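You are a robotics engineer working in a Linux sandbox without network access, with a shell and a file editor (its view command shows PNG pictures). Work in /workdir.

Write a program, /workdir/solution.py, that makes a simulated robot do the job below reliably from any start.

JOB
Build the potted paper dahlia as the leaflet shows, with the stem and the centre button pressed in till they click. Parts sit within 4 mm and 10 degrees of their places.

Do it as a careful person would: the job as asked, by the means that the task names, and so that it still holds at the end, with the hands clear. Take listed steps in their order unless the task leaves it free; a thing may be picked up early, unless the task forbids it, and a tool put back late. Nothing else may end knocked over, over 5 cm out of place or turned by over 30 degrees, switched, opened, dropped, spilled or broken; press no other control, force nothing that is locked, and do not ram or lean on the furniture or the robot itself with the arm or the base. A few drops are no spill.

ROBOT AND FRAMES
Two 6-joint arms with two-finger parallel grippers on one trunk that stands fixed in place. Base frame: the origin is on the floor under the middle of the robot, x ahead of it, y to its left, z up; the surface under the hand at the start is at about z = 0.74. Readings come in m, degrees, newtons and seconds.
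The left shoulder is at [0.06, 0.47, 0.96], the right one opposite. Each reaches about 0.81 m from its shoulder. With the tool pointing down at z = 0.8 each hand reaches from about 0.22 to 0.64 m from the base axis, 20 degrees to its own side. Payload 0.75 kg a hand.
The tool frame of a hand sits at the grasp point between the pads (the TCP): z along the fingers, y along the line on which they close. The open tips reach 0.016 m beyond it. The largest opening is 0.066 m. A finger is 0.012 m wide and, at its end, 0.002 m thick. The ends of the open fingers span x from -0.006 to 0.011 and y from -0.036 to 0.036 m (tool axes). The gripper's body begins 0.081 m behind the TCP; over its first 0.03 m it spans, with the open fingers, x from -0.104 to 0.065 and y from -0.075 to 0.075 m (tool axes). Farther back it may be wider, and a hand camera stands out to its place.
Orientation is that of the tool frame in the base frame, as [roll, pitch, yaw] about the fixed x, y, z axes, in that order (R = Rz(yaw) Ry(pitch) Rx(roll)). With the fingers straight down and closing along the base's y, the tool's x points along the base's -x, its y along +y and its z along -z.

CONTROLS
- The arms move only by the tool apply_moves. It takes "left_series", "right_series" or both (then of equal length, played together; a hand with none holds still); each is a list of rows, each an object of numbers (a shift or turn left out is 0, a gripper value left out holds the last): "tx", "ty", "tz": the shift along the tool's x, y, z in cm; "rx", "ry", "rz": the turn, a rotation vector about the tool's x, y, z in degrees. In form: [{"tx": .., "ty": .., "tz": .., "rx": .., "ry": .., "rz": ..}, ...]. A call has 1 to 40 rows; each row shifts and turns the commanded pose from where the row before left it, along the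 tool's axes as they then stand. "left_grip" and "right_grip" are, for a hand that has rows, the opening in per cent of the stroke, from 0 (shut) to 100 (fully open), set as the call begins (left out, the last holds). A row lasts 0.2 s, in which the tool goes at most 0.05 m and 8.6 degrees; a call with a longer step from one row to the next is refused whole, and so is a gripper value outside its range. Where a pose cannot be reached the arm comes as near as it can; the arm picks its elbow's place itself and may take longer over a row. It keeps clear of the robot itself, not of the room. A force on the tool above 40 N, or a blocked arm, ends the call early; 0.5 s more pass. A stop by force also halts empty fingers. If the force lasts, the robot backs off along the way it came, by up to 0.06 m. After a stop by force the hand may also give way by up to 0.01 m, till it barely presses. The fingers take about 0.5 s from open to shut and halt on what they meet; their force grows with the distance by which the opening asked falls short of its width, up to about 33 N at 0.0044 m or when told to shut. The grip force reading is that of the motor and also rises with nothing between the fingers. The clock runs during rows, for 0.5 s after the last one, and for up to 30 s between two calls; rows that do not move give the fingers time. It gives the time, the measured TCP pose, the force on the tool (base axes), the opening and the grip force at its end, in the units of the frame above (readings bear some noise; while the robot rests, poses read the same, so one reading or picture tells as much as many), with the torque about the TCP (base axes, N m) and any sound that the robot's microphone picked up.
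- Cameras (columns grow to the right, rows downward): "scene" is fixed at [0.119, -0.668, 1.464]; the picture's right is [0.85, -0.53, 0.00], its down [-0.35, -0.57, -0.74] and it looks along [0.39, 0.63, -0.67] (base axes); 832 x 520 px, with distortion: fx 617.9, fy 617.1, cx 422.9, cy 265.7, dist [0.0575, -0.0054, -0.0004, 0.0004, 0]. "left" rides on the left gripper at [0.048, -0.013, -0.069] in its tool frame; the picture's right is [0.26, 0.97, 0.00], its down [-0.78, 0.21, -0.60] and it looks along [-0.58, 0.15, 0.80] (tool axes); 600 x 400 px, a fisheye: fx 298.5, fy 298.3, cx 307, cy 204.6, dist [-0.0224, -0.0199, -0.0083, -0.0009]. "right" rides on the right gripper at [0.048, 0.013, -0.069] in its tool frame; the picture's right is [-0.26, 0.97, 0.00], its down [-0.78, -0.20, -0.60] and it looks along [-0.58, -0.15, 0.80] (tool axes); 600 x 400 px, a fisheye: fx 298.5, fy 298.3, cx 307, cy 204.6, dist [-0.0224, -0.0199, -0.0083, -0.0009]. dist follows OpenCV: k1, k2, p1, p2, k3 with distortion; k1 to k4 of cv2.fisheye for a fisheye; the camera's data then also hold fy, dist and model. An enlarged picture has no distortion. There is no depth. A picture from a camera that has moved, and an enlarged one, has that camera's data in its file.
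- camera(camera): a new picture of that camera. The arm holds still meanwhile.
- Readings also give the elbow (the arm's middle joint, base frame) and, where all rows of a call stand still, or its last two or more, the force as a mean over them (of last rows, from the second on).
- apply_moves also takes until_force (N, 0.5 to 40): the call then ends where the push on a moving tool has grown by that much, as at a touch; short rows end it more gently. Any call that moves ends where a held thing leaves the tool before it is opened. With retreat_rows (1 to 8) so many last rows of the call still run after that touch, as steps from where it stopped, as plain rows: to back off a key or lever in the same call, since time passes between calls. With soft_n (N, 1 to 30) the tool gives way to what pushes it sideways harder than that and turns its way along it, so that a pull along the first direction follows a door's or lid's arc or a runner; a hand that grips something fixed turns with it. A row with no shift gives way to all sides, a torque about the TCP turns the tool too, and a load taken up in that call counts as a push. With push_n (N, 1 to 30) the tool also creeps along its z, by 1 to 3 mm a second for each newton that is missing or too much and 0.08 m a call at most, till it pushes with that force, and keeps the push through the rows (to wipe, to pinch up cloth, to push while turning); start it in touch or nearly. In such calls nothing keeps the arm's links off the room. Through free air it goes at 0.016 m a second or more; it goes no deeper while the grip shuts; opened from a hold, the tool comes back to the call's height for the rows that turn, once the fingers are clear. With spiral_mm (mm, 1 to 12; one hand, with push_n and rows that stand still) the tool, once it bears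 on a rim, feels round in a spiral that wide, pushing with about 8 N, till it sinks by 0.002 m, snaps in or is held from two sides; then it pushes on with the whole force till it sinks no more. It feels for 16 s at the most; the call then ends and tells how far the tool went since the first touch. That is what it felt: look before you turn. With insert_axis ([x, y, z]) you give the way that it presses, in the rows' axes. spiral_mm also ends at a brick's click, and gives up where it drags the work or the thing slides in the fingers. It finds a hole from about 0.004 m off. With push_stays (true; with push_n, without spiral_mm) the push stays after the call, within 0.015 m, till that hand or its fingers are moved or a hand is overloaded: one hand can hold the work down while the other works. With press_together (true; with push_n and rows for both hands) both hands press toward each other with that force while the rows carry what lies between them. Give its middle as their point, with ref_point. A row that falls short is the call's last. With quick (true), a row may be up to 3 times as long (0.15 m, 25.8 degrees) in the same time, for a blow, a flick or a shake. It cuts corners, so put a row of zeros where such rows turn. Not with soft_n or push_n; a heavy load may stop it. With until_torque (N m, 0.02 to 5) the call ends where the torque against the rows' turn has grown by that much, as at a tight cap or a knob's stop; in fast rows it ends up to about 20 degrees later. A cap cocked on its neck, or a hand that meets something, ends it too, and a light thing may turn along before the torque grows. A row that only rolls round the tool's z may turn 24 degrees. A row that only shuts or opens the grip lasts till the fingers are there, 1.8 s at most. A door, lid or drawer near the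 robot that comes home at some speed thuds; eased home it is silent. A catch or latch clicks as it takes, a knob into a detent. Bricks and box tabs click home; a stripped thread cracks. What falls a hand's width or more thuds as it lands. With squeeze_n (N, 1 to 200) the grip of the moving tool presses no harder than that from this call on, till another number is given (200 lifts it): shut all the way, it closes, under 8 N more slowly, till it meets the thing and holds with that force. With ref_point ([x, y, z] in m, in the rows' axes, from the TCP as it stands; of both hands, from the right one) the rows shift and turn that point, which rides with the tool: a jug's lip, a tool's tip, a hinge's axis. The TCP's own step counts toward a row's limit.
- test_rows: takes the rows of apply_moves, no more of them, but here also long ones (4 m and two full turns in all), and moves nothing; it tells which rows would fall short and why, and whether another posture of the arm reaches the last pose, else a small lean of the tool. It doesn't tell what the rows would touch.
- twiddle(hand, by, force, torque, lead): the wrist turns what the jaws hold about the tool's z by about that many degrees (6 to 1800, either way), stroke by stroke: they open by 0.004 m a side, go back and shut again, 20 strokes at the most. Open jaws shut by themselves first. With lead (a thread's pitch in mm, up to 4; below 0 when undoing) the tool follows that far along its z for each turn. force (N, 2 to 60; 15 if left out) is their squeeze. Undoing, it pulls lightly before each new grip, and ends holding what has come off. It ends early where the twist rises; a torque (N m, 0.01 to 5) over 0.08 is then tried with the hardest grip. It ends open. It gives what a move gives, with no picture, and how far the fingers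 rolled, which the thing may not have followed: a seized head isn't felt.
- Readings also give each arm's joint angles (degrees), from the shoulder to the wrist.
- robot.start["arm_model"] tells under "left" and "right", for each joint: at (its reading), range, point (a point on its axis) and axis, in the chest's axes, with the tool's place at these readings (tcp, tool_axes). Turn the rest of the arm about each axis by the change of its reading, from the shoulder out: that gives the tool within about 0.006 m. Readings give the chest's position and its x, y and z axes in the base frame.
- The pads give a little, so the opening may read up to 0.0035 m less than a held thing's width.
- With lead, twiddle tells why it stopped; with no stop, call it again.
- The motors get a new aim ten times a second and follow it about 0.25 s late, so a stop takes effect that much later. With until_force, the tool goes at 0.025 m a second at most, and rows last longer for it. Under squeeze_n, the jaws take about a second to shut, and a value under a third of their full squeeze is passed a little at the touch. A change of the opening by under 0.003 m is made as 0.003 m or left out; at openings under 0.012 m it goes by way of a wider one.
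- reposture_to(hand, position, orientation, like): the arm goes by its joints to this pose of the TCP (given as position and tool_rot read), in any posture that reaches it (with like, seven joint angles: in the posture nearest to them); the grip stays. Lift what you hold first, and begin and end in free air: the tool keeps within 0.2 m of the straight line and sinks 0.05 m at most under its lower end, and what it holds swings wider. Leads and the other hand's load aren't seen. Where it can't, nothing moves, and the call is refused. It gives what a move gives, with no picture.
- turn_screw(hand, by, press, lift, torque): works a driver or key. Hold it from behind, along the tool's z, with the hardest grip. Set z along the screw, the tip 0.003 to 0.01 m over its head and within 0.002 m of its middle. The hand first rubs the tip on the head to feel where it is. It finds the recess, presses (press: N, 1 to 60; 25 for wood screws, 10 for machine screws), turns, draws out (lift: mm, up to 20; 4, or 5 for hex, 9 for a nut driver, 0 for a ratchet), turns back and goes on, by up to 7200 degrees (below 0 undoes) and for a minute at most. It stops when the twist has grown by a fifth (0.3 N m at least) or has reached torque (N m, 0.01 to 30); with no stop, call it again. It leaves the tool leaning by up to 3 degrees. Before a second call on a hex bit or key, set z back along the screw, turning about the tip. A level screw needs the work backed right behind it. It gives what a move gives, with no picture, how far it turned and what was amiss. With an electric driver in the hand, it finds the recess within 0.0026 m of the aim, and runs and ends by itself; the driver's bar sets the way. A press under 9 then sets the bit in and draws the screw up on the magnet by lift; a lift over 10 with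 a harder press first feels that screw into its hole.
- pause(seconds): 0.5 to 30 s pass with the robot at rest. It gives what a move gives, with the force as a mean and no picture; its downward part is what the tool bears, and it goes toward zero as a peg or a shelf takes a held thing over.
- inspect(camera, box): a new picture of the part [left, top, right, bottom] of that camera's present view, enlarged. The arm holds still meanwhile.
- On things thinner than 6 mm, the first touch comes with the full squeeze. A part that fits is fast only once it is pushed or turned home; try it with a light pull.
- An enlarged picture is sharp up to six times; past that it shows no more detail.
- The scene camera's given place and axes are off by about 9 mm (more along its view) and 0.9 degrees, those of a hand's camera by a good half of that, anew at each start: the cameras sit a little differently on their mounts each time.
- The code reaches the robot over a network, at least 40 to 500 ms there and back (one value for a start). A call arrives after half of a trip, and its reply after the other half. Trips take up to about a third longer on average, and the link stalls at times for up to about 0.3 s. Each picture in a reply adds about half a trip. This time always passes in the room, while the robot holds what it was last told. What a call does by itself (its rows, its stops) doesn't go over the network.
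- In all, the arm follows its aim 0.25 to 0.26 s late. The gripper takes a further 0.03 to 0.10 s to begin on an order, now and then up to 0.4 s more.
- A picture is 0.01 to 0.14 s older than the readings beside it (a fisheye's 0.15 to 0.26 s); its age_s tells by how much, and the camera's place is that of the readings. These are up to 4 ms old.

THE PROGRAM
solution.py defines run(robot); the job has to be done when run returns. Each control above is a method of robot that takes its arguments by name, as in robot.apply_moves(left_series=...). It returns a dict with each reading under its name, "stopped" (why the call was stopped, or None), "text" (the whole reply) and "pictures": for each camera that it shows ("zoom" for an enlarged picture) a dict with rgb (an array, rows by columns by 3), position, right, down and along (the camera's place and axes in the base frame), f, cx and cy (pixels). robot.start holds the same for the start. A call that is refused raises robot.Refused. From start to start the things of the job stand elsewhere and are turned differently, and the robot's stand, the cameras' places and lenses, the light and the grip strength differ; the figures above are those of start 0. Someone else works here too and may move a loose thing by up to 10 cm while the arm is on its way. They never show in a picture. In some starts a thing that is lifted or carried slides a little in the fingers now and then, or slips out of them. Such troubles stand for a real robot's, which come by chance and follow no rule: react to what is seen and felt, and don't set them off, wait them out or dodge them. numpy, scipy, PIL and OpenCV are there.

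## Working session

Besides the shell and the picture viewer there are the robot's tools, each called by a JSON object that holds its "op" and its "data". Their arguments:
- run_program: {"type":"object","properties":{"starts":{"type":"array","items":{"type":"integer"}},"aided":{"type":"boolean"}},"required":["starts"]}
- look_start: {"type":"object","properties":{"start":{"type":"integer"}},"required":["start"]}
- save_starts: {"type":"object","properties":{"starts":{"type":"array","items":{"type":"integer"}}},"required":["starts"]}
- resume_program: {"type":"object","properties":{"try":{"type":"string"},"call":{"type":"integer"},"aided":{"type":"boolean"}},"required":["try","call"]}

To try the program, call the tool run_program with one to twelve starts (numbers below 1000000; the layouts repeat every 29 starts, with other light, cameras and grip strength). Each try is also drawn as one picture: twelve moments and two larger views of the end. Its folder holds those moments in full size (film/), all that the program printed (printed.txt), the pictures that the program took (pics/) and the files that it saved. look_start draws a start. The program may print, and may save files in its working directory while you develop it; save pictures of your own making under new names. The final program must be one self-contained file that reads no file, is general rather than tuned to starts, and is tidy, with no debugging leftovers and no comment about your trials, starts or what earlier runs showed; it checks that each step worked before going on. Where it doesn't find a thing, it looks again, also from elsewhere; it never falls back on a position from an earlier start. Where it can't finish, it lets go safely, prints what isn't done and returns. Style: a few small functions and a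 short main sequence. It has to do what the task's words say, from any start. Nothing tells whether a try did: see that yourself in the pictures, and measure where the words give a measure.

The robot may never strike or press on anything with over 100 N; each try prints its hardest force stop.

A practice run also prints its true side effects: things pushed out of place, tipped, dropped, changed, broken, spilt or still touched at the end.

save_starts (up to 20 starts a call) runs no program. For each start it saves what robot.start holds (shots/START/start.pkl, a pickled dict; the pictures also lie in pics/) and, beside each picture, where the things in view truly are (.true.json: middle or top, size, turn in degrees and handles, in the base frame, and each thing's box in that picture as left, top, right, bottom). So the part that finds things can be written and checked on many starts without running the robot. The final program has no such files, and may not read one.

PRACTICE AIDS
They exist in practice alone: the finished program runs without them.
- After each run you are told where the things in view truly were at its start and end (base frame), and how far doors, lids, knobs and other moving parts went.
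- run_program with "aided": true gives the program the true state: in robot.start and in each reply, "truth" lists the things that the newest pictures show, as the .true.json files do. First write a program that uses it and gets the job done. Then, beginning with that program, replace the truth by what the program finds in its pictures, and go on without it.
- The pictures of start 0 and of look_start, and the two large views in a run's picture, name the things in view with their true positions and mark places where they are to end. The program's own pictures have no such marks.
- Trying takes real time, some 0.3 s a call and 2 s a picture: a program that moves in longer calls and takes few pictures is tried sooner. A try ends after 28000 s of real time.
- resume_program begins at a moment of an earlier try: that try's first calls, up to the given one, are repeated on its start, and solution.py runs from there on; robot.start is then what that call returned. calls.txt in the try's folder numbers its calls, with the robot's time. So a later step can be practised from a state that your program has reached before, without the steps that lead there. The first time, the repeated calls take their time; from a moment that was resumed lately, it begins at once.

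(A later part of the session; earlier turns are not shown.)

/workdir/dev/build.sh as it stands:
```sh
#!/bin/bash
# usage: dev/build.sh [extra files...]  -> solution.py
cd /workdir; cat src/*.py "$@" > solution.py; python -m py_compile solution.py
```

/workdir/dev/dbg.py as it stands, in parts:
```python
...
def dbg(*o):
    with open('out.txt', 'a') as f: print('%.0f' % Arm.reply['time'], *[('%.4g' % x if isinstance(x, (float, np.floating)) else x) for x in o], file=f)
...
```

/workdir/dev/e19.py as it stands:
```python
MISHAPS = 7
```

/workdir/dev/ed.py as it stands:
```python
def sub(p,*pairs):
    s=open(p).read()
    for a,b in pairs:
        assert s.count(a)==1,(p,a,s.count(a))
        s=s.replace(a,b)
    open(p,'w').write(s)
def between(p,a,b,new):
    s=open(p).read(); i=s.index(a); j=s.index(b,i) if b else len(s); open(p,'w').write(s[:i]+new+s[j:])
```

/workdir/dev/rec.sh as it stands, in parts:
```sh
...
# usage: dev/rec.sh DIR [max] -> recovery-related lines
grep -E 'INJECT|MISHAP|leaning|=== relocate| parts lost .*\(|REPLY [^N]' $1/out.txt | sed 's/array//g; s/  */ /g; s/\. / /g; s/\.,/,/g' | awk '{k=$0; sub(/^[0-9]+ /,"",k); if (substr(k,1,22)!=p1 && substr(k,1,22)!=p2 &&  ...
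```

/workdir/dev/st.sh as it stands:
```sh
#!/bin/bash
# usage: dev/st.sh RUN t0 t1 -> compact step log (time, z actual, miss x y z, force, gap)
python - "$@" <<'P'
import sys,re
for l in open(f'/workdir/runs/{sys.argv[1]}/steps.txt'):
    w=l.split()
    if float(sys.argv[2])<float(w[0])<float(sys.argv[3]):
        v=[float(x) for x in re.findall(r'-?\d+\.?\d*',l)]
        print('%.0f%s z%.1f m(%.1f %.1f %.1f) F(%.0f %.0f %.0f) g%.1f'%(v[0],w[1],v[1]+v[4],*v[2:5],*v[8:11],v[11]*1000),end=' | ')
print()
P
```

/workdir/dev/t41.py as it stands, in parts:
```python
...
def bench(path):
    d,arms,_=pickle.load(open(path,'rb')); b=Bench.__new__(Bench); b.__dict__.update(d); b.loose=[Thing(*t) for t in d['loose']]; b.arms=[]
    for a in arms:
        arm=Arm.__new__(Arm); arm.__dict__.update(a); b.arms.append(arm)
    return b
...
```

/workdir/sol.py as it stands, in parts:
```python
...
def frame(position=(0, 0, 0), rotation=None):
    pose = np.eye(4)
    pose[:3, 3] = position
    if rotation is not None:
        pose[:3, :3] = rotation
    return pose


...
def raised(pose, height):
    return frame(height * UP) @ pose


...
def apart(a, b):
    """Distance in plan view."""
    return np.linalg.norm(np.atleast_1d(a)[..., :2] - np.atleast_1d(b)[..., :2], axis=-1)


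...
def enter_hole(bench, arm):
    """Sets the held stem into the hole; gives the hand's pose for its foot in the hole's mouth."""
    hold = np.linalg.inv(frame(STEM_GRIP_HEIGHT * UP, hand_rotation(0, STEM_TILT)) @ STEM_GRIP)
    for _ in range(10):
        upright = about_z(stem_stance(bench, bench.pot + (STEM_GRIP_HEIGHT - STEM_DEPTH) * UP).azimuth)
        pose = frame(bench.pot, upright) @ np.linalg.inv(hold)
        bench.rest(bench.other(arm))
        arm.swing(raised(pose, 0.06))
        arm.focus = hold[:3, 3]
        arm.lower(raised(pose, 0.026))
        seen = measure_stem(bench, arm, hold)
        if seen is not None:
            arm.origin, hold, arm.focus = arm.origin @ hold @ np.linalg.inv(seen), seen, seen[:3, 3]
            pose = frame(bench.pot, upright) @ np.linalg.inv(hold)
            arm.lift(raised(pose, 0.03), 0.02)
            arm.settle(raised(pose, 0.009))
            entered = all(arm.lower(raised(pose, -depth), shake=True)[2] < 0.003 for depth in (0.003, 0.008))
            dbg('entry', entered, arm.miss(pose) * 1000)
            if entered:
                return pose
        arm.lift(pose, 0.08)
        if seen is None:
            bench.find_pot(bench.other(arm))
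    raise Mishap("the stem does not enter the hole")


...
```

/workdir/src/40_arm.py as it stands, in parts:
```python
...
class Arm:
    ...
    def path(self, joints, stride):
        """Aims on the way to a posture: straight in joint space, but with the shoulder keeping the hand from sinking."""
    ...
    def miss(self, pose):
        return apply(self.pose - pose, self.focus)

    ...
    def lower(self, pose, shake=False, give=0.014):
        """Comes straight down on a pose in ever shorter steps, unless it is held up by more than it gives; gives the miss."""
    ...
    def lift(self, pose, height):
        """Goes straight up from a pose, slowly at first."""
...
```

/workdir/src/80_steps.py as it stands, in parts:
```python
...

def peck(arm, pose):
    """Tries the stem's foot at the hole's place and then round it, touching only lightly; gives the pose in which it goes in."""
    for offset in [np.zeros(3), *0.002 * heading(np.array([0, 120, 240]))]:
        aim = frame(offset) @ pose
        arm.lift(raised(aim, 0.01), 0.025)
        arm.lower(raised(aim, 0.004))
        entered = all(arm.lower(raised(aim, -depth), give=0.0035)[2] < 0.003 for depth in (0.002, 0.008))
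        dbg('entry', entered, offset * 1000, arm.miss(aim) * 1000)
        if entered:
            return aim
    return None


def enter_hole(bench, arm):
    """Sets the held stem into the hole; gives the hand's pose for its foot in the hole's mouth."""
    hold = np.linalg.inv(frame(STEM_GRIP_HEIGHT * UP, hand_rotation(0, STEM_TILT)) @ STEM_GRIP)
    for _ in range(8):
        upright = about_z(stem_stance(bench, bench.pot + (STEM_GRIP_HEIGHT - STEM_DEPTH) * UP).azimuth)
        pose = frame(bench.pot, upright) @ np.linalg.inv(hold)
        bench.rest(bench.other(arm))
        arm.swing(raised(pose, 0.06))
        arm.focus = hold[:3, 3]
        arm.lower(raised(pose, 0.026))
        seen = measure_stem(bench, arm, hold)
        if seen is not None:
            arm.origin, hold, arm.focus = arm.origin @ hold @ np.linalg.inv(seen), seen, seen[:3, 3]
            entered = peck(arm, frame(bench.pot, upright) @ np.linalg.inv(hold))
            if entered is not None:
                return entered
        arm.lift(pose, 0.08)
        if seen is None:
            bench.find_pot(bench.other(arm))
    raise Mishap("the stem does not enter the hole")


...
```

{"op": "run_program", "data": {"starts": [77,73,46,41], "aided": true}}

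```text
start 77: the program ran to its end; ended at 856 s after 644 calls; force stops 0; side effects: none; picture: runs/038_start77/film.png
truly, at the start (base frame, m): weighted clay pot middle [0.365, 0.005, 0.765], turned 94.0 degrees; felt soil disc middle [0.211, -0.026, 0.745], turned -91.0 degrees; stem sleeve middle [0.406, -0.163, 0.75], turned 0.0 degrees; large leaf pair middle [0.553, 0.21, 0.746], turned -84.0 degrees; stem sleeve middle [0.262, -0.073, 0.75], turned 7.0 degrees; small leaf pair middle [0.292, -0.121, 0.746], turned 1.0 degrees; stem sleeve middle [0.494, -0.073, 0.75], turned 31.0 degrees; star calyx middle [0.208, 0.066, 0.746], turned -13.0 degrees; crimson petal ring middle [0.254, 0.236, 0.745], turned -86.0 degrees; dark pink petal ring middle [0.496, -0.19, 0.746], turned -175.0 degrees; rose pink petal ring middle [0.244, -0.252, 0.748], turned 167.0 degrees; coral petal ring middle [0.443, 0.296, 0.749], turned -109.0 degrees; peach petal ring middle [0.501, -0.006, 0.749], turned -99.0 degrees; cream petal ring middle [0.317, 0.116, 0.749], turned -114.0 degrees; stamen ring middle [0.273, -0.002, 0.745], turned 6.0 degrees; flower stem middle [0.481, 0.099, 0.858], turned 4.0 degrees
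truly, at the end (base frame, m): weighted clay pot middle [0.366, 0.005, 0.765], turned 94.0 degrees; felt soil disc middle [0.211, -0.026, 0.745], turned -91.0 degrees; stem sleeve middle [0.406, -0.163, 0.75], turned 0.0 degrees; large leaf pair middle [0.553, 0.21, 0.746], turned -84.0 degrees; stem sleeve middle [0.262, -0.073, 0.75], turned 7.0 degrees; small leaf pair middle [0.292, -0.121, 0.746], turned 1.0 degrees; stem sleeve middle [0.494, -0.073, 0.75], turned 31.0 degrees; star calyx middle [0.208, 0.066, 0.746], turned -13.0 degrees; crimson petal ring middle [0.254, 0.236, 0.745], turned -86.0 degrees; dark pink petal ring middle [0.496, -0.19, 0.746], turned -175.0 degrees; rose pink petal ring middle [0.244, -0.252, 0.748], turned 167.0 degrees; coral petal ring middle [0.443, 0.296, 0.749], turned -109.0 degrees; peach petal ring middle [0.501, -0.006, 0.749], turned -99.0 degrees; cream petal ring middle [0.317, 0.116, 0.749], turned -114.0 degrees; stamen ring middle [0.273, -0.002, 0.745], turned 6.0 degrees; flower stem middle [0.366, 0.005, 0.866], turned -12.0 degrees

start 73: the program ran to its end; ended at 373 s after 305 calls; force stops 0; side effects: none; picture: runs/038_start73/film.png
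truly, at the start (base frame, m): weighted clay pot middle [0.492, 0.077, 0.765], turned -95.0 degrees; felt soil disc middle [0.448, -0.037, 0.745], turned -113.0 degrees; stem sleeve middle [0.556, 0.167, 0.75], turned -51.0 degrees; large leaf pair middle [0.633, 0.287, 0.746], turned -80.0 degrees; stem sleeve middle [0.394, 0.194, 0.75], turned -97.0 degrees; small leaf pair middle [0.464, -0.156, 0.746], turned -67.0 degrees; stem sleeve middle [0.4, 0.101, 0.75], turned 16.0 degrees; star calyx middle [0.311, 0.188, 0.746], turned -109.0 degrees; crimson petal ring middle [0.339, 0.336, 0.745], turned -90.0 degrees; dark pink petal ring middle [0.624, -0.168, 0.746], turned 28.0 degrees; rose pink petal ring middle [0.342, -0.212, 0.748], turned -5.0 degrees; coral petal ring middle [0.485, 0.308, 0.749], turned -116.0 degrees; peach petal ring middle [0.33, 0.019, 0.749], turned 90.0 degrees; cream petal ring middle [0.491, 0.174, 0.749], turned -157.0 degrees; stamen ring middle [0.535, -0.044, 0.745], turned 50.0 degrees; flower stem middle [0.64, 0.064, 0.858], turned 11.0 degrees
truly, at the end (base frame, m): weighted clay pot middle [0.492, 0.076, 0.765], turned -95.0 degrees; felt soil disc middle [0.448, -0.037, 0.745], turned -113.0 degrees; stem sleeve middle [0.556, 0.167, 0.75], turned -51.0 degrees; large leaf pair middle [0.633, 0.287, 0.746], turned -80.0 degrees; stem sleeve middle [0.394, 0.194, 0.75], turned -97.0 degrees; small leaf pair middle [0.464, -0.156, 0.746], turned -67.0 degrees; stem sleeve middle [0.4, 0.101, 0.75], turned 16.0 degrees; star calyx middle [0.311, 0.188, 0.746], turned -109.0 degrees; crimson petal ring middle [0.339, 0.336, 0.745], turned -90.0 degrees; dark pink petal ring middle [0.624, -0.168, 0.746], turned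 28.0 degrees; rose pink petal ring middle [0.342, -0.212, 0.748], turned -5.0 degrees; coral petal ring middle [0.485, 0.308, 0.749], turned -116.0 degrees; peach petal ring middle [0.33, 0.019, 0.749], turned 90.0 degrees; cream petal ring middle [0.491, 0.174, 0.749], turned -157.0 degrees; stamen ring middle [0.535, -0.044, 0.745], turned 50.0 degrees; flower stem middle [0.492, 0.076, 0.866], turned -7.0 degrees

start 46: the program ran to its end; ended at 612 s after 538 calls; force stops 0; side effects: none; picture: runs/038_start46/film.png
truly, at the start (base frame, m): weighted clay pot middle [0.467, -0.014, 0.765], turned -108.0 degrees; felt soil disc middle [0.328, -0.032, 0.745], turned -120.0 degrees; stem sleeve middle [0.27, 0.16, 0.75], turned -38.0 degrees; large leaf pair middle [0.573, 0.226, 0.746], turned -113.0 degrees; stem sleeve middle [0.314, 0.1, 0.75], turned 8.0 degrees; small leaf pair middle [0.418, -0.169, 0.746], turned -93.0 degrees; stem sleeve middle [0.256, -0.037, 0.75], turned -72.0 degrees; star calyx middle [0.251, 0.097, 0.746], turned -55.0 degrees; crimson petal ring middle [0.324, 0.33, 0.745], turned 70.0 degrees; dark pink petal ring middle [0.537, -0.232, 0.746], turned 6.0 degrees; rose pink petal ring middle [0.316, -0.243, 0.748], turned 161.0 degrees; coral petal ring middle [0.462, 0.281, 0.749], turned 85.0 degrees; peach petal ring middle [0.591, -0.022, 0.749], turned 97.0 degrees; cream petal ring middle [0.412, 0.125, 0.749], turned 81.0 degrees; stamen ring middle [0.255, -0.078, 0.745], turned -44.0 degrees; flower stem middle [0.583, 0.091, 0.858], turned 8.0 degrees
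truly, at the end (base frame, m): weighted clay pot middle [0.467, -0.014, 0.765], turned -108.0 degrees; felt soil disc middle [0.328, -0.032, 0.745], turned -120.0 degrees; stem sleeve middle [0.27, 0.16, 0.75], turned -38.0 degrees; large leaf pair middle [0.573, 0.226, 0.746], turned -113.0 degrees; stem sleeve middle [0.314, 0.1, 0.75], turned 8.0 degrees; small leaf pair middle [0.418, -0.169, 0.746], turned -93.0 degrees; stem sleeve middle [0.256, -0.037, 0.75], turned -72.0 degrees; star calyx middle [0.251, 0.097, 0.746], turned -55.0 degrees; crimson petal ring middle [0.324, 0.33, 0.745], turned 70.0 degrees; dark pink petal ring middle [0.537, -0.232, 0.746], turned 6.0 degrees; rose pink petal ring middle [0.316, -0.243, 0.748], turned 161.0 degrees; coral petal ring middle [0.462, 0.281, 0.749], turned 85.0 degrees; peach petal ring middle [0.591, -0.022, 0.749], turned 97.0 degrees; cream petal ring middle [0.412, 0.125, 0.749], turned 81.0 degrees; stamen ring middle [0.255, -0.078, 0.745], turned -44.0 degrees; flower stem middle [0.467, -0.014, 0.866], turned -5.0 degrees

start 41: the program ran to its end; ended at 364 s after 311 calls; force stops 0; side effects: none; picture: runs/038_start41/film.png
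truly, at the start (base frame, m): weighted clay pot middle [0.422, -0.032, 0.765], turned 71.0 degrees; felt soil disc middle [0.299, -0.103, 0.745], turned 16.0 degrees; stem sleeve middle [0.296, 0.067, 0.75], turned -160.0 degrees; large leaf pair middle [0.534, 0.194, 0.746], turned -83.0 degrees; stem sleeve middle [0.529, -0.078, 0.75], turned 74.0 degrees; small leaf pair middle [0.389, -0.238, 0.746], turned -73.0 degrees; stem sleeve middle [0.474, 0.053, 0.75], turned 175.0 degrees; star calyx middle [0.217, -0.053, 0.746], turned -173.0 degrees; crimson petal ring middle [0.25, 0.197, 0.745], turned -110.0 degrees; dark pink petal ring middle [0.521, -0.325, 0.746], turned 158.0 degrees; rose pink petal ring middle [0.249, -0.23, 0.748], turned 160.0 degrees; coral petal ring middle [0.395, 0.244, 0.749], turned -170.0 degrees; peach petal ring middle [0.534, -0.152, 0.749], turned 168.0 degrees; cream petal ring middle [0.408, 0.147, 0.749], turned 16.0 degrees; stamen ring middle [0.364, -0.127, 0.745], turned 11.0 degrees; flower stem middle [0.557, 0.035, 0.858], turned 16.0 degrees
truly, at the end (base frame, m): weighted clay pot middle [0.422, -0.032, 0.765], turned 72.0 degrees; felt soil disc middle [0.299, -0.103, 0.745], turned 16.0 degrees; stem sleeve middle [0.296, 0.067, 0.75], turned -160.0 degrees; large leaf pair middle [0.534, 0.194, 0.746], turned -83.0 degrees; stem sleeve middle [0.529, -0.078, 0.75], turned 74.0 degrees; small leaf pair middle [0.389, -0.238, 0.746], turned -73.0 degrees; stem sleeve middle [0.474, 0.053, 0.75], turned 175.0 degrees; star calyx middle [0.217, -0.053, 0.746], turned -173.0 degrees; crimson petal ring middle [0.25, 0.197, 0.745], turned -110.0 degrees; dark pink petal ring middle [0.521, -0.325, 0.746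], turned 158.0 degrees; rose pink petal ring middle [0.249, -0.23, 0.748], turned 160.0 degrees; coral petal ring middle [0.395, 0.244, 0.749], turned -170.0 degrees; peach petal ring middle [0.534, -0.152, 0.749], turned 168.0 degrees; cream petal ring middle [0.408, 0.147, 0.749], turned 16.0 degrees; stamen ring middle [0.364, -0.127, 0.745], turned 11.0 degrees; flower stem middle [0.422, -0.032, 0.866], turned 17.0 degrees
```

```bash
cd /workdir && for s in 77 46 73 41; do echo == $s; grep -E ' (before|entry|hole|planted|pressed|MISHAP)|_hole' runs/038_start$s/out.txt | sed 's/round.*hand/hand/' | cut -c1-110 | head -$([ $s = 77 ] && echo 36 || echo 12);  grep -c 'entry True' runs/038_start$s/out.txt; grep -c 'entry False' runs/038_start$s/out.txt; done
```

```text
== 77
166 before [370.37  -5.34 897.9 ] [370.28   0.63 813.04]
170 021_hole hand [369.56  -4.92 896.75] tip [369.26   1.2  811.9 ]
181 022_hole hand [368.    -5.08 895.12] tip [367.89   0.92 810.26]
181 hole [-0.18  0.88  0.  ] [-0.87 -1.17  0.  ] [-0.8  0.3  0. ]
197 entry True [0. 0. 0.] [-2.11  1.83 -9.21]
217 before [371.4   -4.85 897.92] [371.58   0.99 813.05]
220 023_hole hand [370.67  -4.65 897.09] tip [370.66   1.32 812.23]
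231 024_hole hand [369.51  -4.37 895.24] tip [369.19   1.75 810.39]
231 hole [0.12 1.35 0.  ] [-0.7  -1.44  0.  ] [ 0.2 -0.1  0. ]
244 entry False [0. 0. 0.] [-0.75 -0.87  4.02]
257 entry False [2. 0. 0.] [ 1.28 -1.22  3.88]
272 entry False [-1.    1.73  0.  ] [-0.54 -1.46  3.86]
287 entry False [-1.   -1.73  0.  ] [-0.49 -1.06  3.68]
308 before [367.82  -6.94 896.72] [370.3    0.82 812.04]
312 025_hole hand [367.09  -6.84 895.49] tip [369.3    1.05 810.81]
323 026_hole hand [365.84  -6.53 893.41] tip [367.72   1.66 808.75]
323 hole [-8.37  0.73  0.  ] [ 0.35  5.4  -0.  ] [-0.2  0.6  0. ]
339 entry True [0. 0. 0.] [ 0.21  0.74 -8.76]
359 before [371.58  -4.48 897.84] [371.58   1.2  812.96]
363 027_hole hand [371.27  -4.26 896.7 ] tip [371.14   1.56 811.83]
374 028_hole hand [369.71  -3.78 894.73] tip [369.2    2.19 809.87]
374 hole [-7.27  1.72  0.  ] [-0.26  3.23  0.  ] [ 0.4 -0.1  0. ]
387 entry False [0. 0. 0.] [ 0.27 -1.8   3.52]
402 entry False [2. 0. 0.] [-0.23 -1.64  3.47]
417 entry False [-1.    1.73  0.  ] [-0.94 -2.4   3.52]
432 entry False [-1.   -1.73  0.  ] [-0.43 -2.02  3.21]
453 before [368.06  -7.3  898.16] [370.09   1.17 812.74]
457 029_hole hand [367.24  -7.08 896.9 ] tip [369.03   1.55 811.49]
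468 030_hole hand [366.08  -6.7  895.05] tip [367.49   2.06 809.65]
468 hole [-3.6   0.03  0.  ] [-0.11  2.13  0.  ] [-0.7  0.5  0. ]
485 entry True [0. 0. 0.] [ 1.51  0.99 -7.91]
505 before [370.89  -4.67 898.43] [370.81   0.87 813.54]
508 031_hole hand [370.26  -4.37 897.3 ] tip [369.99   1.31 812.42]
519 032_hole hand [369.2   -4.1  895.76] tip [368.56   1.71 810.89]
519 hole [-9.67  2.1   0.  ] [-0.09  4.7   0.  ] [0.4 0.  0. ]
533 entry False [0. 0. 0.] [ 0.28 -2.84  2.96]
5
16
== 46
144 before [466.13 -17.54 897.88] [465.39 -11.93 812.99]
148 021_hole hand [465.32 -17.53 896.47] tip [464.4  -11.82 811.6 ]
158 022_hole hand [464.86 -17.4  894.04] tip [463.61 -11.48 809.18]
158 hole [1.69 3.94 0.  ] [-0.55 -1.76  0.  ] [-1.1 -0.3  0. ]
171 entry True [0. 0. 0.] [-1.08  0.57 -8.89]
188 before [465.83 -18.68 897.83] [465.3  -13.31 812.93]
191 023_hole hand [465.41 -18.46 896.82] tip [464.72 -13.   811.92]
201 024_hole hand [464.75 -17.83 894.19] tip [463.73 -12.16 809.31]
201 hole [2.45 4.94 0.  ] [ 0.23 -2.38  0.  ] [ 1.2 -0.1  0. ]
215 entry True [0. 0. 0.] [-0.93  0.82 -8.44]
233 before [465.85 -18.64 898.17] [465.23 -12.99 813.29]
237 025_hole hand [465.43 -17.82 896.76] tip [464.64 -12.07 811.89]
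5
12
== 73
141 before [495.28  74.81 895.61] [493.48  80.21 810.73]
145 021_hole hand [495.06  74.5  894.81] tip [493.14  79.85 809.93]
155 022_hole hand [494.3   74.6  893.39] tip [492.09  79.98 808.52]
155 hole [-0.7   0.54  0.  ] [-1.4  -3.62  0.  ] [ 0.4 -1.1  0. ]
168 entry True [0. 0. 0.] [ 0.23  0.03 -8.06]
186 before [496.88  74.18 897.35] [495.13  79.92 812.49]
190 023_hole hand [496.56  74.39 896.13] tip [494.63  80.22 811.28]
199 024_hole hand [496.32  74.17 895.03] tip [494.27  79.95 810.18]
199 hole [-0.04  0.45  0.  ] [-0.86 -4.15  0.  ] [0.  0.7 0. ]
213 entry True [0. 0. 0.] [-0.44  0.65 -8.36]
231 before [496.41  74.15 897.89] [495.18  79.79 813.02]
235 025_hole hand [495.98  74.35 896.48] tip [494.51  80.05 811.61]
5
0
== 41
138 before [418.78 -39.09 898.01] [418.63 -33.55 813.12]
141 021_hole hand [418.48 -38.68 896.28] tip [418.12 -32.99 811.4 ]
151 022_hole hand [417.36 -38.07 894.01] tip [416.65 -32.06 809.15]
151 hole [ 2.85 -0.44  0.  ] [-0.8  -1.09  0.  ] [0.2 1.9 0. ]
164 entry True [0. 0. 0.] [-0.16  0.05 -8.16]
180 before [418.89 -39.29 897.01] [418.67 -33.75 812.12]
184 023_hole hand [418.51 -39.19 896.11] tip [418.22 -33.65 811.22]
193 024_hole hand [417.99 -38.68 893.74] tip [417.35 -32.82 808.88]
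193 hole [3.6  0.14 0.  ] [-0.23 -1.53  0.  ] [ 1.1 -0.1  0. ]
205 entry True [0. 0. 0.] [-1.73  1.78 -8.96]
222 before [418.75 -39.66 897.95] [419.   -33.98 813.07]
225 025_hole hand [418.02 -39.27 896.23] tip [418.   -33.43 811.36]
5
0
```

```bash
cd /workdir && dev/st.sh 038_start77 181 204; echo; dev/st.sh 038_start77 231 262; echo;  grep -E ' (entry|hole|planted|pressed|MISHAP)' runs/038_start46/out.txt | cut -c1-90
```

```text
183l z899.8 m(1.0 1.6 -1.9) F(0 1 -3) g6.6 | 184l z905.4 m(1.0 1.2 -1.4) F(1 0 -3) g6.6 | 185l z896.8 m(1.8 -0.7 1.1) F(0 -0 2) g6.6 | 186l z889.4 m(1.1 -0.9 0.4) F(0 -1 1) g6.6 | 187l z885.7 m(0.1 -0.5 1.0) F(1 -1 2) g6.6 | 188l z881.7 m(-0.2 0.0 0.0) F(1 -1 1) g6.6 | 189l z879.8 m(-0.0 0.2 0.1) F(1 -1 1) g6.6 | 190l z878.5 m(-0.9 0.5 0.5) F(2 -1 2) g6.6 | 191l z876.1 m(-1.2 1.0 0.3) F(0 -0 2) g6.6 | 192l z872.2 m(-1.4 1.0 -1.8) F(-0 1 2) g6.6 | 194l z869.7 m(-1.9 1.4 -2.6) F(-1 2 2) g6.6 | 194l z867.6 m(-2.0 1.9 -3.0) F(-1 1 1) g6.6 | 196l z866.2 m(-2.4 1.8 -3.5) F(-3 2 1) g6.6 | 197l z862.5 m(-2.1 1.8 -1.2) F(-3 2 -0) g6.6 | 198l z873.1 m(0.0 -0.1 -2.6) F(-1 0 -3) g6.6 | 199l z880.5 m(0.9 -0.3 -1.2) F(0 0 -3) g6.6 | 200l z890.0 m(0.9 -0.6 -1.7) F(-1 -0 -3) g6.6 | 201l z910.7 m(0.2 -0.3 -1.0) F(0 1 -3) g6.6 | 202l z951.3 m(1.7 -0.5 -0.4) F(0 -0 -3) g6.6 | 

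233l z900.1 m(2.2 0.8 -1.6) F(-0 -0 -3) g6.6 | 234l z905.8 m(3.0 0.2 -0.9) F(1 -0 -3) g6.6 | 235l z897.2 m(2.2 -0.4 1.3) F(1 -2 1) g6.6 | 236l z889.4 m(1.0 1.2 0.2) F(0 -1 2) g6.6 | 237l z884.7 m(-0.3 -0.0 -0.1) F(1 -1 2) g6.6 | 238l z882.3 m(-0.7 0.5 0.5) F(1 -0 2) g6.6 | 239l z879.5 m(-0.6 0.9 -0.3) F(1 -1 2) g6.6 | 240l z877.5 m(-1.2 1.3 -0.7) F(-2 1 2) g6.6 | 242l z875.6 m(-0.8 1.1 -0.1) F(-0 0 3) g6.6 | 242l z875.6 m(-0.9 0.2 1.9) F(-2 2 5) g6.6 | 244l z875.7 m(-0.8 -0.9 3.8) F(-2 1 6) g6.6 | 245l z883.5 m(-1.8 -0.1 -2.2) F(1 0 -3) g6.6 | 246l z890.3 m(-1.8 -0.5 -1.4) F(-0 1 -3) g6.6 | 247l z900.1 m(-1.0 0.3 -1.6) F(0 -0 -4) g6.6 | 248l z906.4 m(-0.7 -0.4 -0.3) F(-0 0 -3) g6.6 | 249l z898.7 m(2.1 -1.1 2.4) F(1 -1 2) g6.6 | 250l z891.3 m(2.0 -0.4 1.8) F(1 -1 2) g6.6 | 251l z885.2 m(1.7 0.1 0.3) F(-0 -1 2) g6.6 | 252l z882.5 m(2.0 0.1 0.6) F(1 -1 1) g6.6 | 253l z881.4 m(1.6 0.6 1.5) F(0 -2 1) g6.6 | 254l z878.6 m(1.9 0.7 0.4) F(1 -1 1) g6.6 | 255l z875.7 m(1.1 1.4 0.0) F(1 -1 3) g6.6 | 256l z875.7 m(1.2 0.5 2.0) F(0 -0 4) g6.6 | 257l z875.6 m(1.3 -1.2 3.6) F(-2 0 8) g6.6 | 259l z883.1 m(2.0 -0.5 -2.6) F(1 1 -2) g6.6 | 260l z892.7 m(3.1 -1.3 0.9) F(2 -2 -3) g6.6 | 261l z904.2 m(3.0 -1.5 2.5) F(2 -2 -2) g6.6 | 262l z907.5 m(1.7 -0.1 0.8) F(3 -2 -3) g6.6 | 

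158 hole [1.69 3.94 0.  ] [-0.55 -1.76  0.  ] [-1.1 -0.3  0. ]
171 entry True [0. 0. 0.] [-1.08  0.57 -8.89]
201 hole [2.45 4.94 0.  ] [ 0.23 -2.38  0.  ] [ 1.2 -0.1  0. ]
215 entry True [0. 0. 0.] [-0.93  0.82 -8.44]
247 hole [3.97 4.91 0.  ] [ 0.19 -2.73  0.  ] [-0.6 -0.2  0. ]
261 entry True [0. 0. 0.] [-0.63 -0.01 -8.  ]
291 hole [4.35 5.16 0.  ] [ 0.26 -3.58  0.  ] [1.5 0.2 0. ]
301 entry False [0. 0. 0.] [ 0.38 -1.75  1.74]
313 entry False [2. 0. 0.] [ 1.16 -0.57  1.71]
326 entry False [-1.    1.73  0.  ] [ 0.21 -1.12  1.71]
338 entry False [-1.   -1.73  0.  ] [ 0.08 -0.86  1.68]
369 hole [-1.21 -0.84  0.  ] [-0.38  1.09  0.  ] [-1.4  0.4  0. ]
383 entry True [0. 0. 0.] [-0.99  1.32 -8.49]
414 hole [4.09 4.78 0.  ] [-0.05 -3.16  0.  ] [1.2 0.3 0. ]
424 entry False [0. 0. 0.] [ 0.38 -0.16  1.56]
437 entry False [2. 0. 0.] [ 0.88 -1.21  1.72]
449 entry False [-1.    1.73  0.  ] [-0.13 -0.74  1.68]
462 entry False [-1.   -1.73  0.  ] [ 0.72 -0.88  1.62]
493 hole [-5.32 -1.05  0.  ] [-0.46  3.35  0.  ] [-1.1  0.2  0. ]
503 entry False [0. 0. 0.] [ 0.38 -0.85  1.17]
515 entry False [2. 0. 0.] [-0.2  -0.33  1.39]
527 entry False [-1.    1.73  0.  ] [ 0.47 -1.51  1.4 ]
539 entry False [-1.   -1.73  0.  ] [-0.73 -2.08  1.2 ]
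569 hole [1.08 0.08 0.  ] [-0.14 -0.57  0.  ] [2.1 0.3 0. ]
583 entry True [0. 0. 0.] [-1.94  1.26 -9.65]
599 planted True [  2.82  -4.28 -34.7 ]
```

```bash
cd /workdir && cat > dev/t49.py <<'P'
import sys,re,numpy as np
np.set_printoptions(precision=1,suppress=True,linewidth=220)
num=lambda s:[float(x) for x in re.findall(r'-?\d+\.?\d*',s)]
for d in sys.argv[1:]:
    L=open(d+'/out.txt').read().split('\n'); S=[(float(l.split()[0]),num(l)[1:]) for l in open(d+'/steps.txt') if l.split()[1]=='l']
    t0=None; R=[]
    for l in L:
        if re.match(r'\d+ hole ',l): t0=int(l.split()[0]); first=True
        elif re.match(r'\d+ entry',l):
            t1=int(l.split()[0]); s=np.array([v for t,v in S if t0+0.5<t<=t1+0.5]); s=s[s[:,0].argmax()+1:]; t0=t1
            R.append(s[:8,1:4])
            z=s[:,0]+s[:,3]; i=np.argmax(z<877)
            if first: print(d[-2:],t1,'OK ' if 'True' in l else 'BAD',s[i-1,1:3],s[i,1:3],z[i-1:i+2], s[i,4:7])
            first=False
    R=np.array([r for r in R if len(r)==8]); print('mean',R.mean(0).T,'\nsd',R.std(0).T)
P
python dev/t49.py runs/038*
```

```text
41 164 OK  [ 0.1 -0.2] [ 0.7 -0.7] [878.  876.9 875. ] [-0.2 -0.3  0.2]
41 205 OK  [0.1 0.7] [-1.   0.3] [877.5 875.2 872.9] [ 0.1 -0.2 -0.1]
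41 248 OK  [-0.6 -0.6] [-0.1 -0.1] [878.4 875.9 874.5] [ 0.1 -0.4  0.1]
41 290 OK  [ 0.1 -0.2] [-0.2  0.4] [878.8 874.7 872.7] [ 0.1 -0.2  0.1]
41 334 OK  [-0.3 -0.5] [-0.4 -0.3] [878.4 876.9 874.3] [ 0.1 -0.2  0.2]
mean [[ 1.1  1.   0.5  0.3 -0.  -0.1 -0.2 -0.3]
 [-0.6 -0.7 -0.5 -0.3 -0.1 -0.2 -0.1  0.1]
 [ 3.   2.6  1.3  0.8  0.2  0.5  0.1 -0. ]] 
sd [[0.8 0.8 0.6 0.3 0.4 0.3 0.5 0.5]
 [0.8 0.7 0.7 0.8 0.4 0.4 0.4 0.3]
 [0.7 0.3 0.2 0.6 0.8 0.5 0.9 0.5]]
46 171 OK  [0.8 0.3] [0.6 0.5] [877.8 876.  873. ] [-0.  -0.3 -0.1]
46 215 OK  [-0.2  0.2] [0.  0.1] [877.3 876.3 874. ] [ 0.1 -0.1 -0.2]
46 261 OK  [0.1 0.6] [0.  0.5] [878.  876.1 874.6] [ 0.2 -0.4 -0.1]
46 301 BAD [-1.6  1.7] [-2.3  1.9] [879.  876.3 874.3] [ 0.7  0.2 -0.1]
46 383 OK  [ 0.1 -0.5] [-0.1 -0.2] [878.2 876.3 874.3] [ 0.1 -0.5 -0.2]
46 424 BAD [ 0.  -0.5] [-0.7  0.8] [879.6 876.9 874.6] [ 0.  -0.1 -0.1]
46 503 BAD [-3.6  1.7] [-4.2  2.3] [879.7 876.4 874.8] [ 0.6  0.5 -0.2]
46 583 OK  [0.1 0.1] [-0.8  0.2] [878.3 874.8 873.5] [ 0.  -0.2  0.2]
mean [[ 1.1  0.6  0.2 -0.3 -0.6 -0.6 -0.6 -0.4]
 [-0.5 -0.3  0.1  0.3  0.4  0.5  0.5  0.2]
 [ 2.7  1.8  0.8  0.3 -0.1 -0.6 -0.6  0.4]] 
sd [[1.3 1.1 1.1 1.3 1.4 1.1 0.8 0.6]
 [1.1 0.8 0.9 1.  1.  0.9 0.6 0.5]
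 [1.6 1.2 1.4 1.5 1.7 1.4 1.  0.8]]
73 168 OK  [0.3 1.2] [0.3 1.1] [877.3 875.2 873.4] [ 0.4  0.1 -0. ]
73 213 OK  [0.  0.2] [-0.4  0.4] [878.9 876.1 873.7] [ 0.2  0.  -0.1]
73 258 OK  [-0.5 -0.4] [-0.8  0. ] [879.8 876.3 873.8] [ 0.3 -0.  -0.2]
73 301 OK  [-0.1  0.1] [-0.6  0.2] [877.4 873.4 870.6] [ 0.2 -0.2  0.1]
73 346 OK  [-0.   1.1] [-0.4  1.3] [879.5 876.1 874.6] [ 0.3 -0.  -0. ]
mean [[ 1.4  0.9  0.5  0.2 -0.2 -0.3 -0.5 -0.3]
 [ 0.6  0.2  0.3  0.2  0.4  0.6  0.5  0.5]
 [ 2.   1.1  0.3  0.3  0.2 -0.7 -1.  -0.3]] 
sd [[0.4 0.4 0.5 0.7 0.2 0.3 0.4 0.5]
 [0.1 0.7 0.7 0.6 0.7 0.5 0.3 0.3]
 [1.2 0.8 1.2 1.1 0.4 0.6 0.7 0.8]]
77 197 OK  [-0.9  0.5] [-1.2  1. ] [878.5 876.1 872.2] [ 0.4 -0.4  0.1]
77 244 BAD [-1.2  1.3] [-0.8  1.1] [877.5 875.6 875.6] [ 0.4 -0.2  0.3]
77 339 OK  [-0.6  1.4] [-0.6  1.5] [878.6 876.6 875. ] [ 0.3 -0.3 -0.3]
77 387 BAD [-1.4  1.6] [-2.   2.3] [880.6 876.  875.9] [ 0.5  0.  -0.2]
77 485 OK  [-0.1 -0.1] [-0.5  0.2] [880.1 876.1 874.8] [ 0.2 -0.4 -0.4]
77 533 BAD [-1.8  1.5] [-2.   1.6] [878.5 876.6 875.9] [ 0.5 -0.2  0.1]
77 631 OK  [-0.7 -0.5] [-0.7 -0.2] [878.8 876.4 874. ] [ 0.1 -0.3 -0.2]
77 680 BAD [-0.9  1.3] [-1.4  1.4] [878.6 876.9 875.1] [ 0.5 -0.2  0.1]
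77 781 OK  [-1.3  2. ] [-1.5  2.1] [878.1 876.3 875.9] [0.5 0.  0.1]
mean [[ 0.4 -0.  -0.2 -0.4 -0.7 -1.  -1.  -0.8]
 [-0.1  0.1  0.2  0.5  0.8  0.9  1.   0.7]
 [ 0.8  0.3  0.  -0.2 -0.6 -0.9 -0.9 -0.2]] 
sd [[1.4 1.3 1.3 1.4 1.5 1.3 1.1 1.1]
 [1.  1.  1.1 1.1 1.1 1.  0.7 0.4]
 [1.6 1.6 1.7 1.8 1.7 1.5 1.  1.1]]
```

```bash
cd /workdir && python - <<'P'
import sys; sys.path.insert(0,'dev')
from ed import *
between('src/80_steps.py','def peck','def enter_hole','''def try_hole(arm, pose):
    """Lines the stem's foot up with the hole; tells whether it goes in at a light touch."""
    for _ in range(4):
        arm.lift(raised(pose, 0.01), 0.025)
        if apart(arm.lower(raised(pose, 0.0065)), (0, 0)) < 0.0011:
            break
        dbg('gate', arm.miss(raised(pose, 0.0065)) * 1000)
    entered = all(arm.lower(raised(pose, -depth), give=0.0035)[2] < 0.003 for depth in (0.0, 0.008))
    dbg('entry', entered, arm.miss(pose) * 1000)
    return entered


''')
sub('src/80_steps.py',('''            entered = peck(arm, frame(bench.pot, upright) @ np.linalg.inv(hold))
            if entered is not None:
                return entered
''','''            pose = frame(bench.pot, upright) @ np.linalg.inv(hold)
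            if try_hole(arm, pose):
                return pose
'''),('for _ in range(8):\n        upright','for _ in range(10):\n        upright'))
P
dev/build.sh dev/dbg.py dev/e19.py
sed -n '/^def enter_hole/,/^def look_at_top/p' src/80_steps.py; for s in 58 60 62 70; do grep -B3 -A1 -E 'REPLY [^N]' runs/036_start$s/out.txt | cut -c1-170 | head -12; echo; done
```

```text
def enter_hole(bench, arm):
    """Sets the held stem into the hole; gives the hand's pose for its foot in the hole's mouth."""
    hold = np.linalg.inv(frame(STEM_GRIP_HEIGHT * UP, hand_rotation(0, STEM_TILT)) @ STEM_GRIP)
    for _ in range(10):
        upright = about_z(stem_stance(bench, bench.pot + (STEM_GRIP_HEIGHT - STEM_DEPTH) * UP).azimuth)
        pose = frame(bench.pot, upright) @ np.linalg.inv(hold)
        bench.rest(bench.other(arm))
        arm.swing(raised(pose, 0.06))
        arm.focus = hold[:3, 3]
        arm.lower(raised(pose, 0.026))
        seen = measure_stem(bench, arm, hold)
        if seen is not None:
            arm.origin, hold, arm.focus = arm.origin @ hold @ np.linalg.inv(seen), seen, seen[:3, 3]
            pose = frame(bench.pot, upright) @ np.linalg.inv(hold)
            if try_hole(arm, pose):
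                return pose
        arm.lift(pose, 0.08)
        if seen is None:
            bench.find_pot(bench.other(arm))
    raise Mishap("the stem does not enter the hole")


def plant_stem(bench):
    arm = take_stem(bench)
    pose, snaps = enter_hole(bench, arm), arm.snaps
    bench.planted, arm.origin = True, None
    arm.lower(raised(pose, 0.005 - STEM_DEPTH))
    if arm.snaps == snaps:
        arm.press(pose[2, 3] - STEM_DEPTH - 0.007)
    bench.clicked = arm.snaps > snaps
    dbg('planted', bench.clicked, arm.miss(pose) * 1000)
    arm.release(FULL_OPENING)
    bench.rest(bench.other(arm))


def look_at_top(bench, stance):
1811 regrip (np.float64(-31.927836266388766), 30) 0.0065 [-0.78 -0.77  0.25]
1829 134_top shows 1.407 off [0.2 0.1 0. ]
1830 135_seated name cream ring turn 112 off -15.8 T TRUE cream [352 -53 955] yaw 12.0 tilt 0
1860 REPLY stopped in row 2 (left hand): the held thing left the tool; the commanded pose is now the measured one None
1860 MISHAP the left arm was stopped

1504 gripped 0.0163 [ 2.04 -0.65  0.87]
1507 115_hold shows 1.848 through 1.383 moved [ 1.2   0.73 -0.9 ] at [ 3.54  0.38 -4.04] T TRUE coral [494 293 786] yaw 80.0 tilt 1
1507 116_petals turn 12.36 off -3.888 T TRUE coral [494 293 786] yaw 80.0 tilt 1
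1511 REPLY stopped in row 4 (left hand): the held thing left the tool; the commanded pose is now the measured one None
1512 MISHAP the left arm was stopped

1756 121_hold shows 1.914 through 1.259 moved [ 0.7  -1.98 -2.41] at [ 4.73  0.46 -0.99] T TRUE coral [468 239 786] yaw 21.0 tilt 1
1756 122_petals turn -11.81 off -3.234 T TRUE coral [468 239 786] yaw 21.0 tilt 1
1765 turn 11.85 374 0.3013
1771 REPLY stopped in row 19 (left hand): the held thing left the tool; the commanded pose is now the measured one None
1772 MISHAP the left arm was stopped

1486 119_petals turn -11.75 off -9.219 T TRUE rose [421 -31 997] yaw 123.0 tilt 2
1486 shifted [-0.    0.   -9.22]
1489 turn -26.04 348.5 0.2423
1505 REPLY stopped in row 3 (right hand): the held thing left the tool; the commanded pose is now the measured one None
1506 MISHAP the right arm was stopped
--
1867 === thread cream ring left -99.42 30 -77.73 30 0.35 0.0625
1882 157_top shows 1.394 off [-2.1  3.6  0. ]
1884 158_seated name peach ring turn 60.5 off -6.692 T TRUE peach [422 -33 945] yaw 144.0 tilt 0
1912 REPLY stopped in row 2 (left hand): the held thing left the tool; the commanded pose is now the measured one None
1913 MISHAP the left arm was stopped
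```

```bash
cd /workdir && awk '$1>1690 && $1<2100' runs/036_start58/out.txt | grep -v '^   ' | cut -c1-150 | head -40; dev/st.sh 036_start58 1800 1862
```

```text
1693 entry [ 0.09 -0.19 -0.87]
1695 129_in shows 1.488 T TRUE cream [351 -53 980] yaw 23.0 tilt 2
1700 release True -1.017 [0.69 0.1  1.48]
1705 === relocate stamen ring left -100.2 44 2.161 [0.23 0.1  0.75] -129.7 44
1729 130_hover name stamen ring shows 2.034 off [-1.43  0.43 -2.  ] T TRUE stamen [255 -17 745] yaw -139.0 tilt 0
1740 gripped 0.0224 [-1.27  0.69 -0.79]
1743 131_hold shows 1.758 through 1.343 moved [-1.58  0.88  0.67] at [ 7.94  0.29 -4.77] T TRUE stamen [253 -18 786] yaw -137.0 tilt 0
1776 === thread stamen ring left -139 30 -89.95 30 0.575 0.0125
1781 132_top shows 1.415 off [0.1 0.3 0. ]
1783 133_seated name cream ring turn 112 off -5.795 T TRUE cream [352 -52 955] yaw 17.0 tilt 0
1811 regrip (np.float64(-31.927836266388766), 30) 0.0065 [-0.78 -0.77  0.25]
1829 134_top shows 1.407 off [0.2 0.1 0. ]
1830 135_seated name cream ring turn 112 off -15.8 T TRUE cream [352 -53 955] yaw 12.0 tilt 0
1860 REPLY stopped in row 2 (left hand): the held thing left the tool; the commanded pose is now the measured one None
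1860 MISHAP the left arm was stopped
1950 survey [ 0.35 -0.05  0.79] [0.53 0.03 0.74] 
1950 parts lost [] built 13 []
1950 === thread stamen ring left -139.2 30 -89.84 30 0.575 0.0125
1969 154_top shows 1.413 off [-0.2 -1.3  0. ]
1971 155_seated name cream ring turn 112 off -20.08 T TRUE cream [351 -52 955] yaw 7.0 tilt 0
1999 regrip (np.float64(-31.913013428393462), 30) 0.0095 [-0.42 -0.68  0.98]
2016 156_top shows 1.417 off [ 0.2 -0.1  0. ]
2017 157_seated name cream ring turn 112 off -11.48 T TRUE cream [352 -52 955] yaw 13.0 tilt 0
2045 regrip (np.float64(-31.900982828656225), 30) 0.0065 [-0.84 -0.84 -0.24]
2062 158_top shows 1.422 off [-0.1  0.   0. ]
2063 159_seated name cream ring turn 112 off -12.43 T TRUE cream [351 -52 955] yaw 15.0 tilt 0
2092 regrip (np.float64(-31.90931567444857), 30) 0.0068 [-1.08 -0.51 -0.06]
1800l z971.8 m(0.2 0.4 -2.4) F(0 -2 0) g26.5 | 1801l z966.0 m(0.6 0.2 -0.9) F(-1 2 2) g26.5 | 1803l z962.4 m(0.5 -0.1 0.4) F(1 -1 1) g26.5 | 1804l z958.7 m(0.0 0.0 0.0) F(1 -2 3) g26.5 | 1805l z954.5 m(-0.1 0.6 -2.0) F(-0 1 1) g26.5 | 1806l z954.5 m(0.6 -0.1 -0.3) F(-1 2 -0) g26.5 | 1808l z952.4 m(0.3 -0.8 -0.7) F(2 -3 4) g26.2 | 1809l z952.2 m(0.4 -0.6 0.2) F(-0 0 1) g26.2 | 1814l z955.9 m(-0.8 0.1 -0.4) F(-1 1 -3) g22.4 | 1815l z961.5 m(-0.2 -0.3 -0.8) F(-1 1 -3) g22.4 | 1816l z968.5 m(-0.3 -0.1 -3.8) F(0 -0 -3) g22.4 | 1817l z987.9 m(-0.1 -0.5 -4.4) F(1 -1 -3) g22.4 | 1818l z1023.4 m(-0.5 -0.1 -1.6) F(0 0 -2) g22.4 | 1845l z998.8 m(0.7 -0.1 -2.9) F(-1 1 1) g26.9 | 1847l z984.3 m(0.2 -0.1 -1.0) F(1 -2 1) g26.9 | 1848l z974.5 m(0.5 -0.6 0.2) F(0 -2 2) g26.9 | 1849l z966.6 m(0.2 0.3 -0.4) F(1 -0 2) g26.9 | 1850l z962.2 m(0.5 0.2 0.2) F(1 -2 3) g26.9 | 1851l z957.2 m(0.3 0.5 -1.4) F(-1 2 0) g26.9 | 1853l z954.8 m(-0.4 0.3 -1.7) F(1 -3 2) g26.9 | 1854l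 z952.8 m(-0.3 0.9 -2.0) F(-0 1 1) g23.8 | 1856l z953.1 m(0.6 0.4 -0.0) F(0 1 1) g26.9 | 1858l z952.0 m(0.3 -0.1 -0.0) F(0 -0 4) g25.5 | 
```

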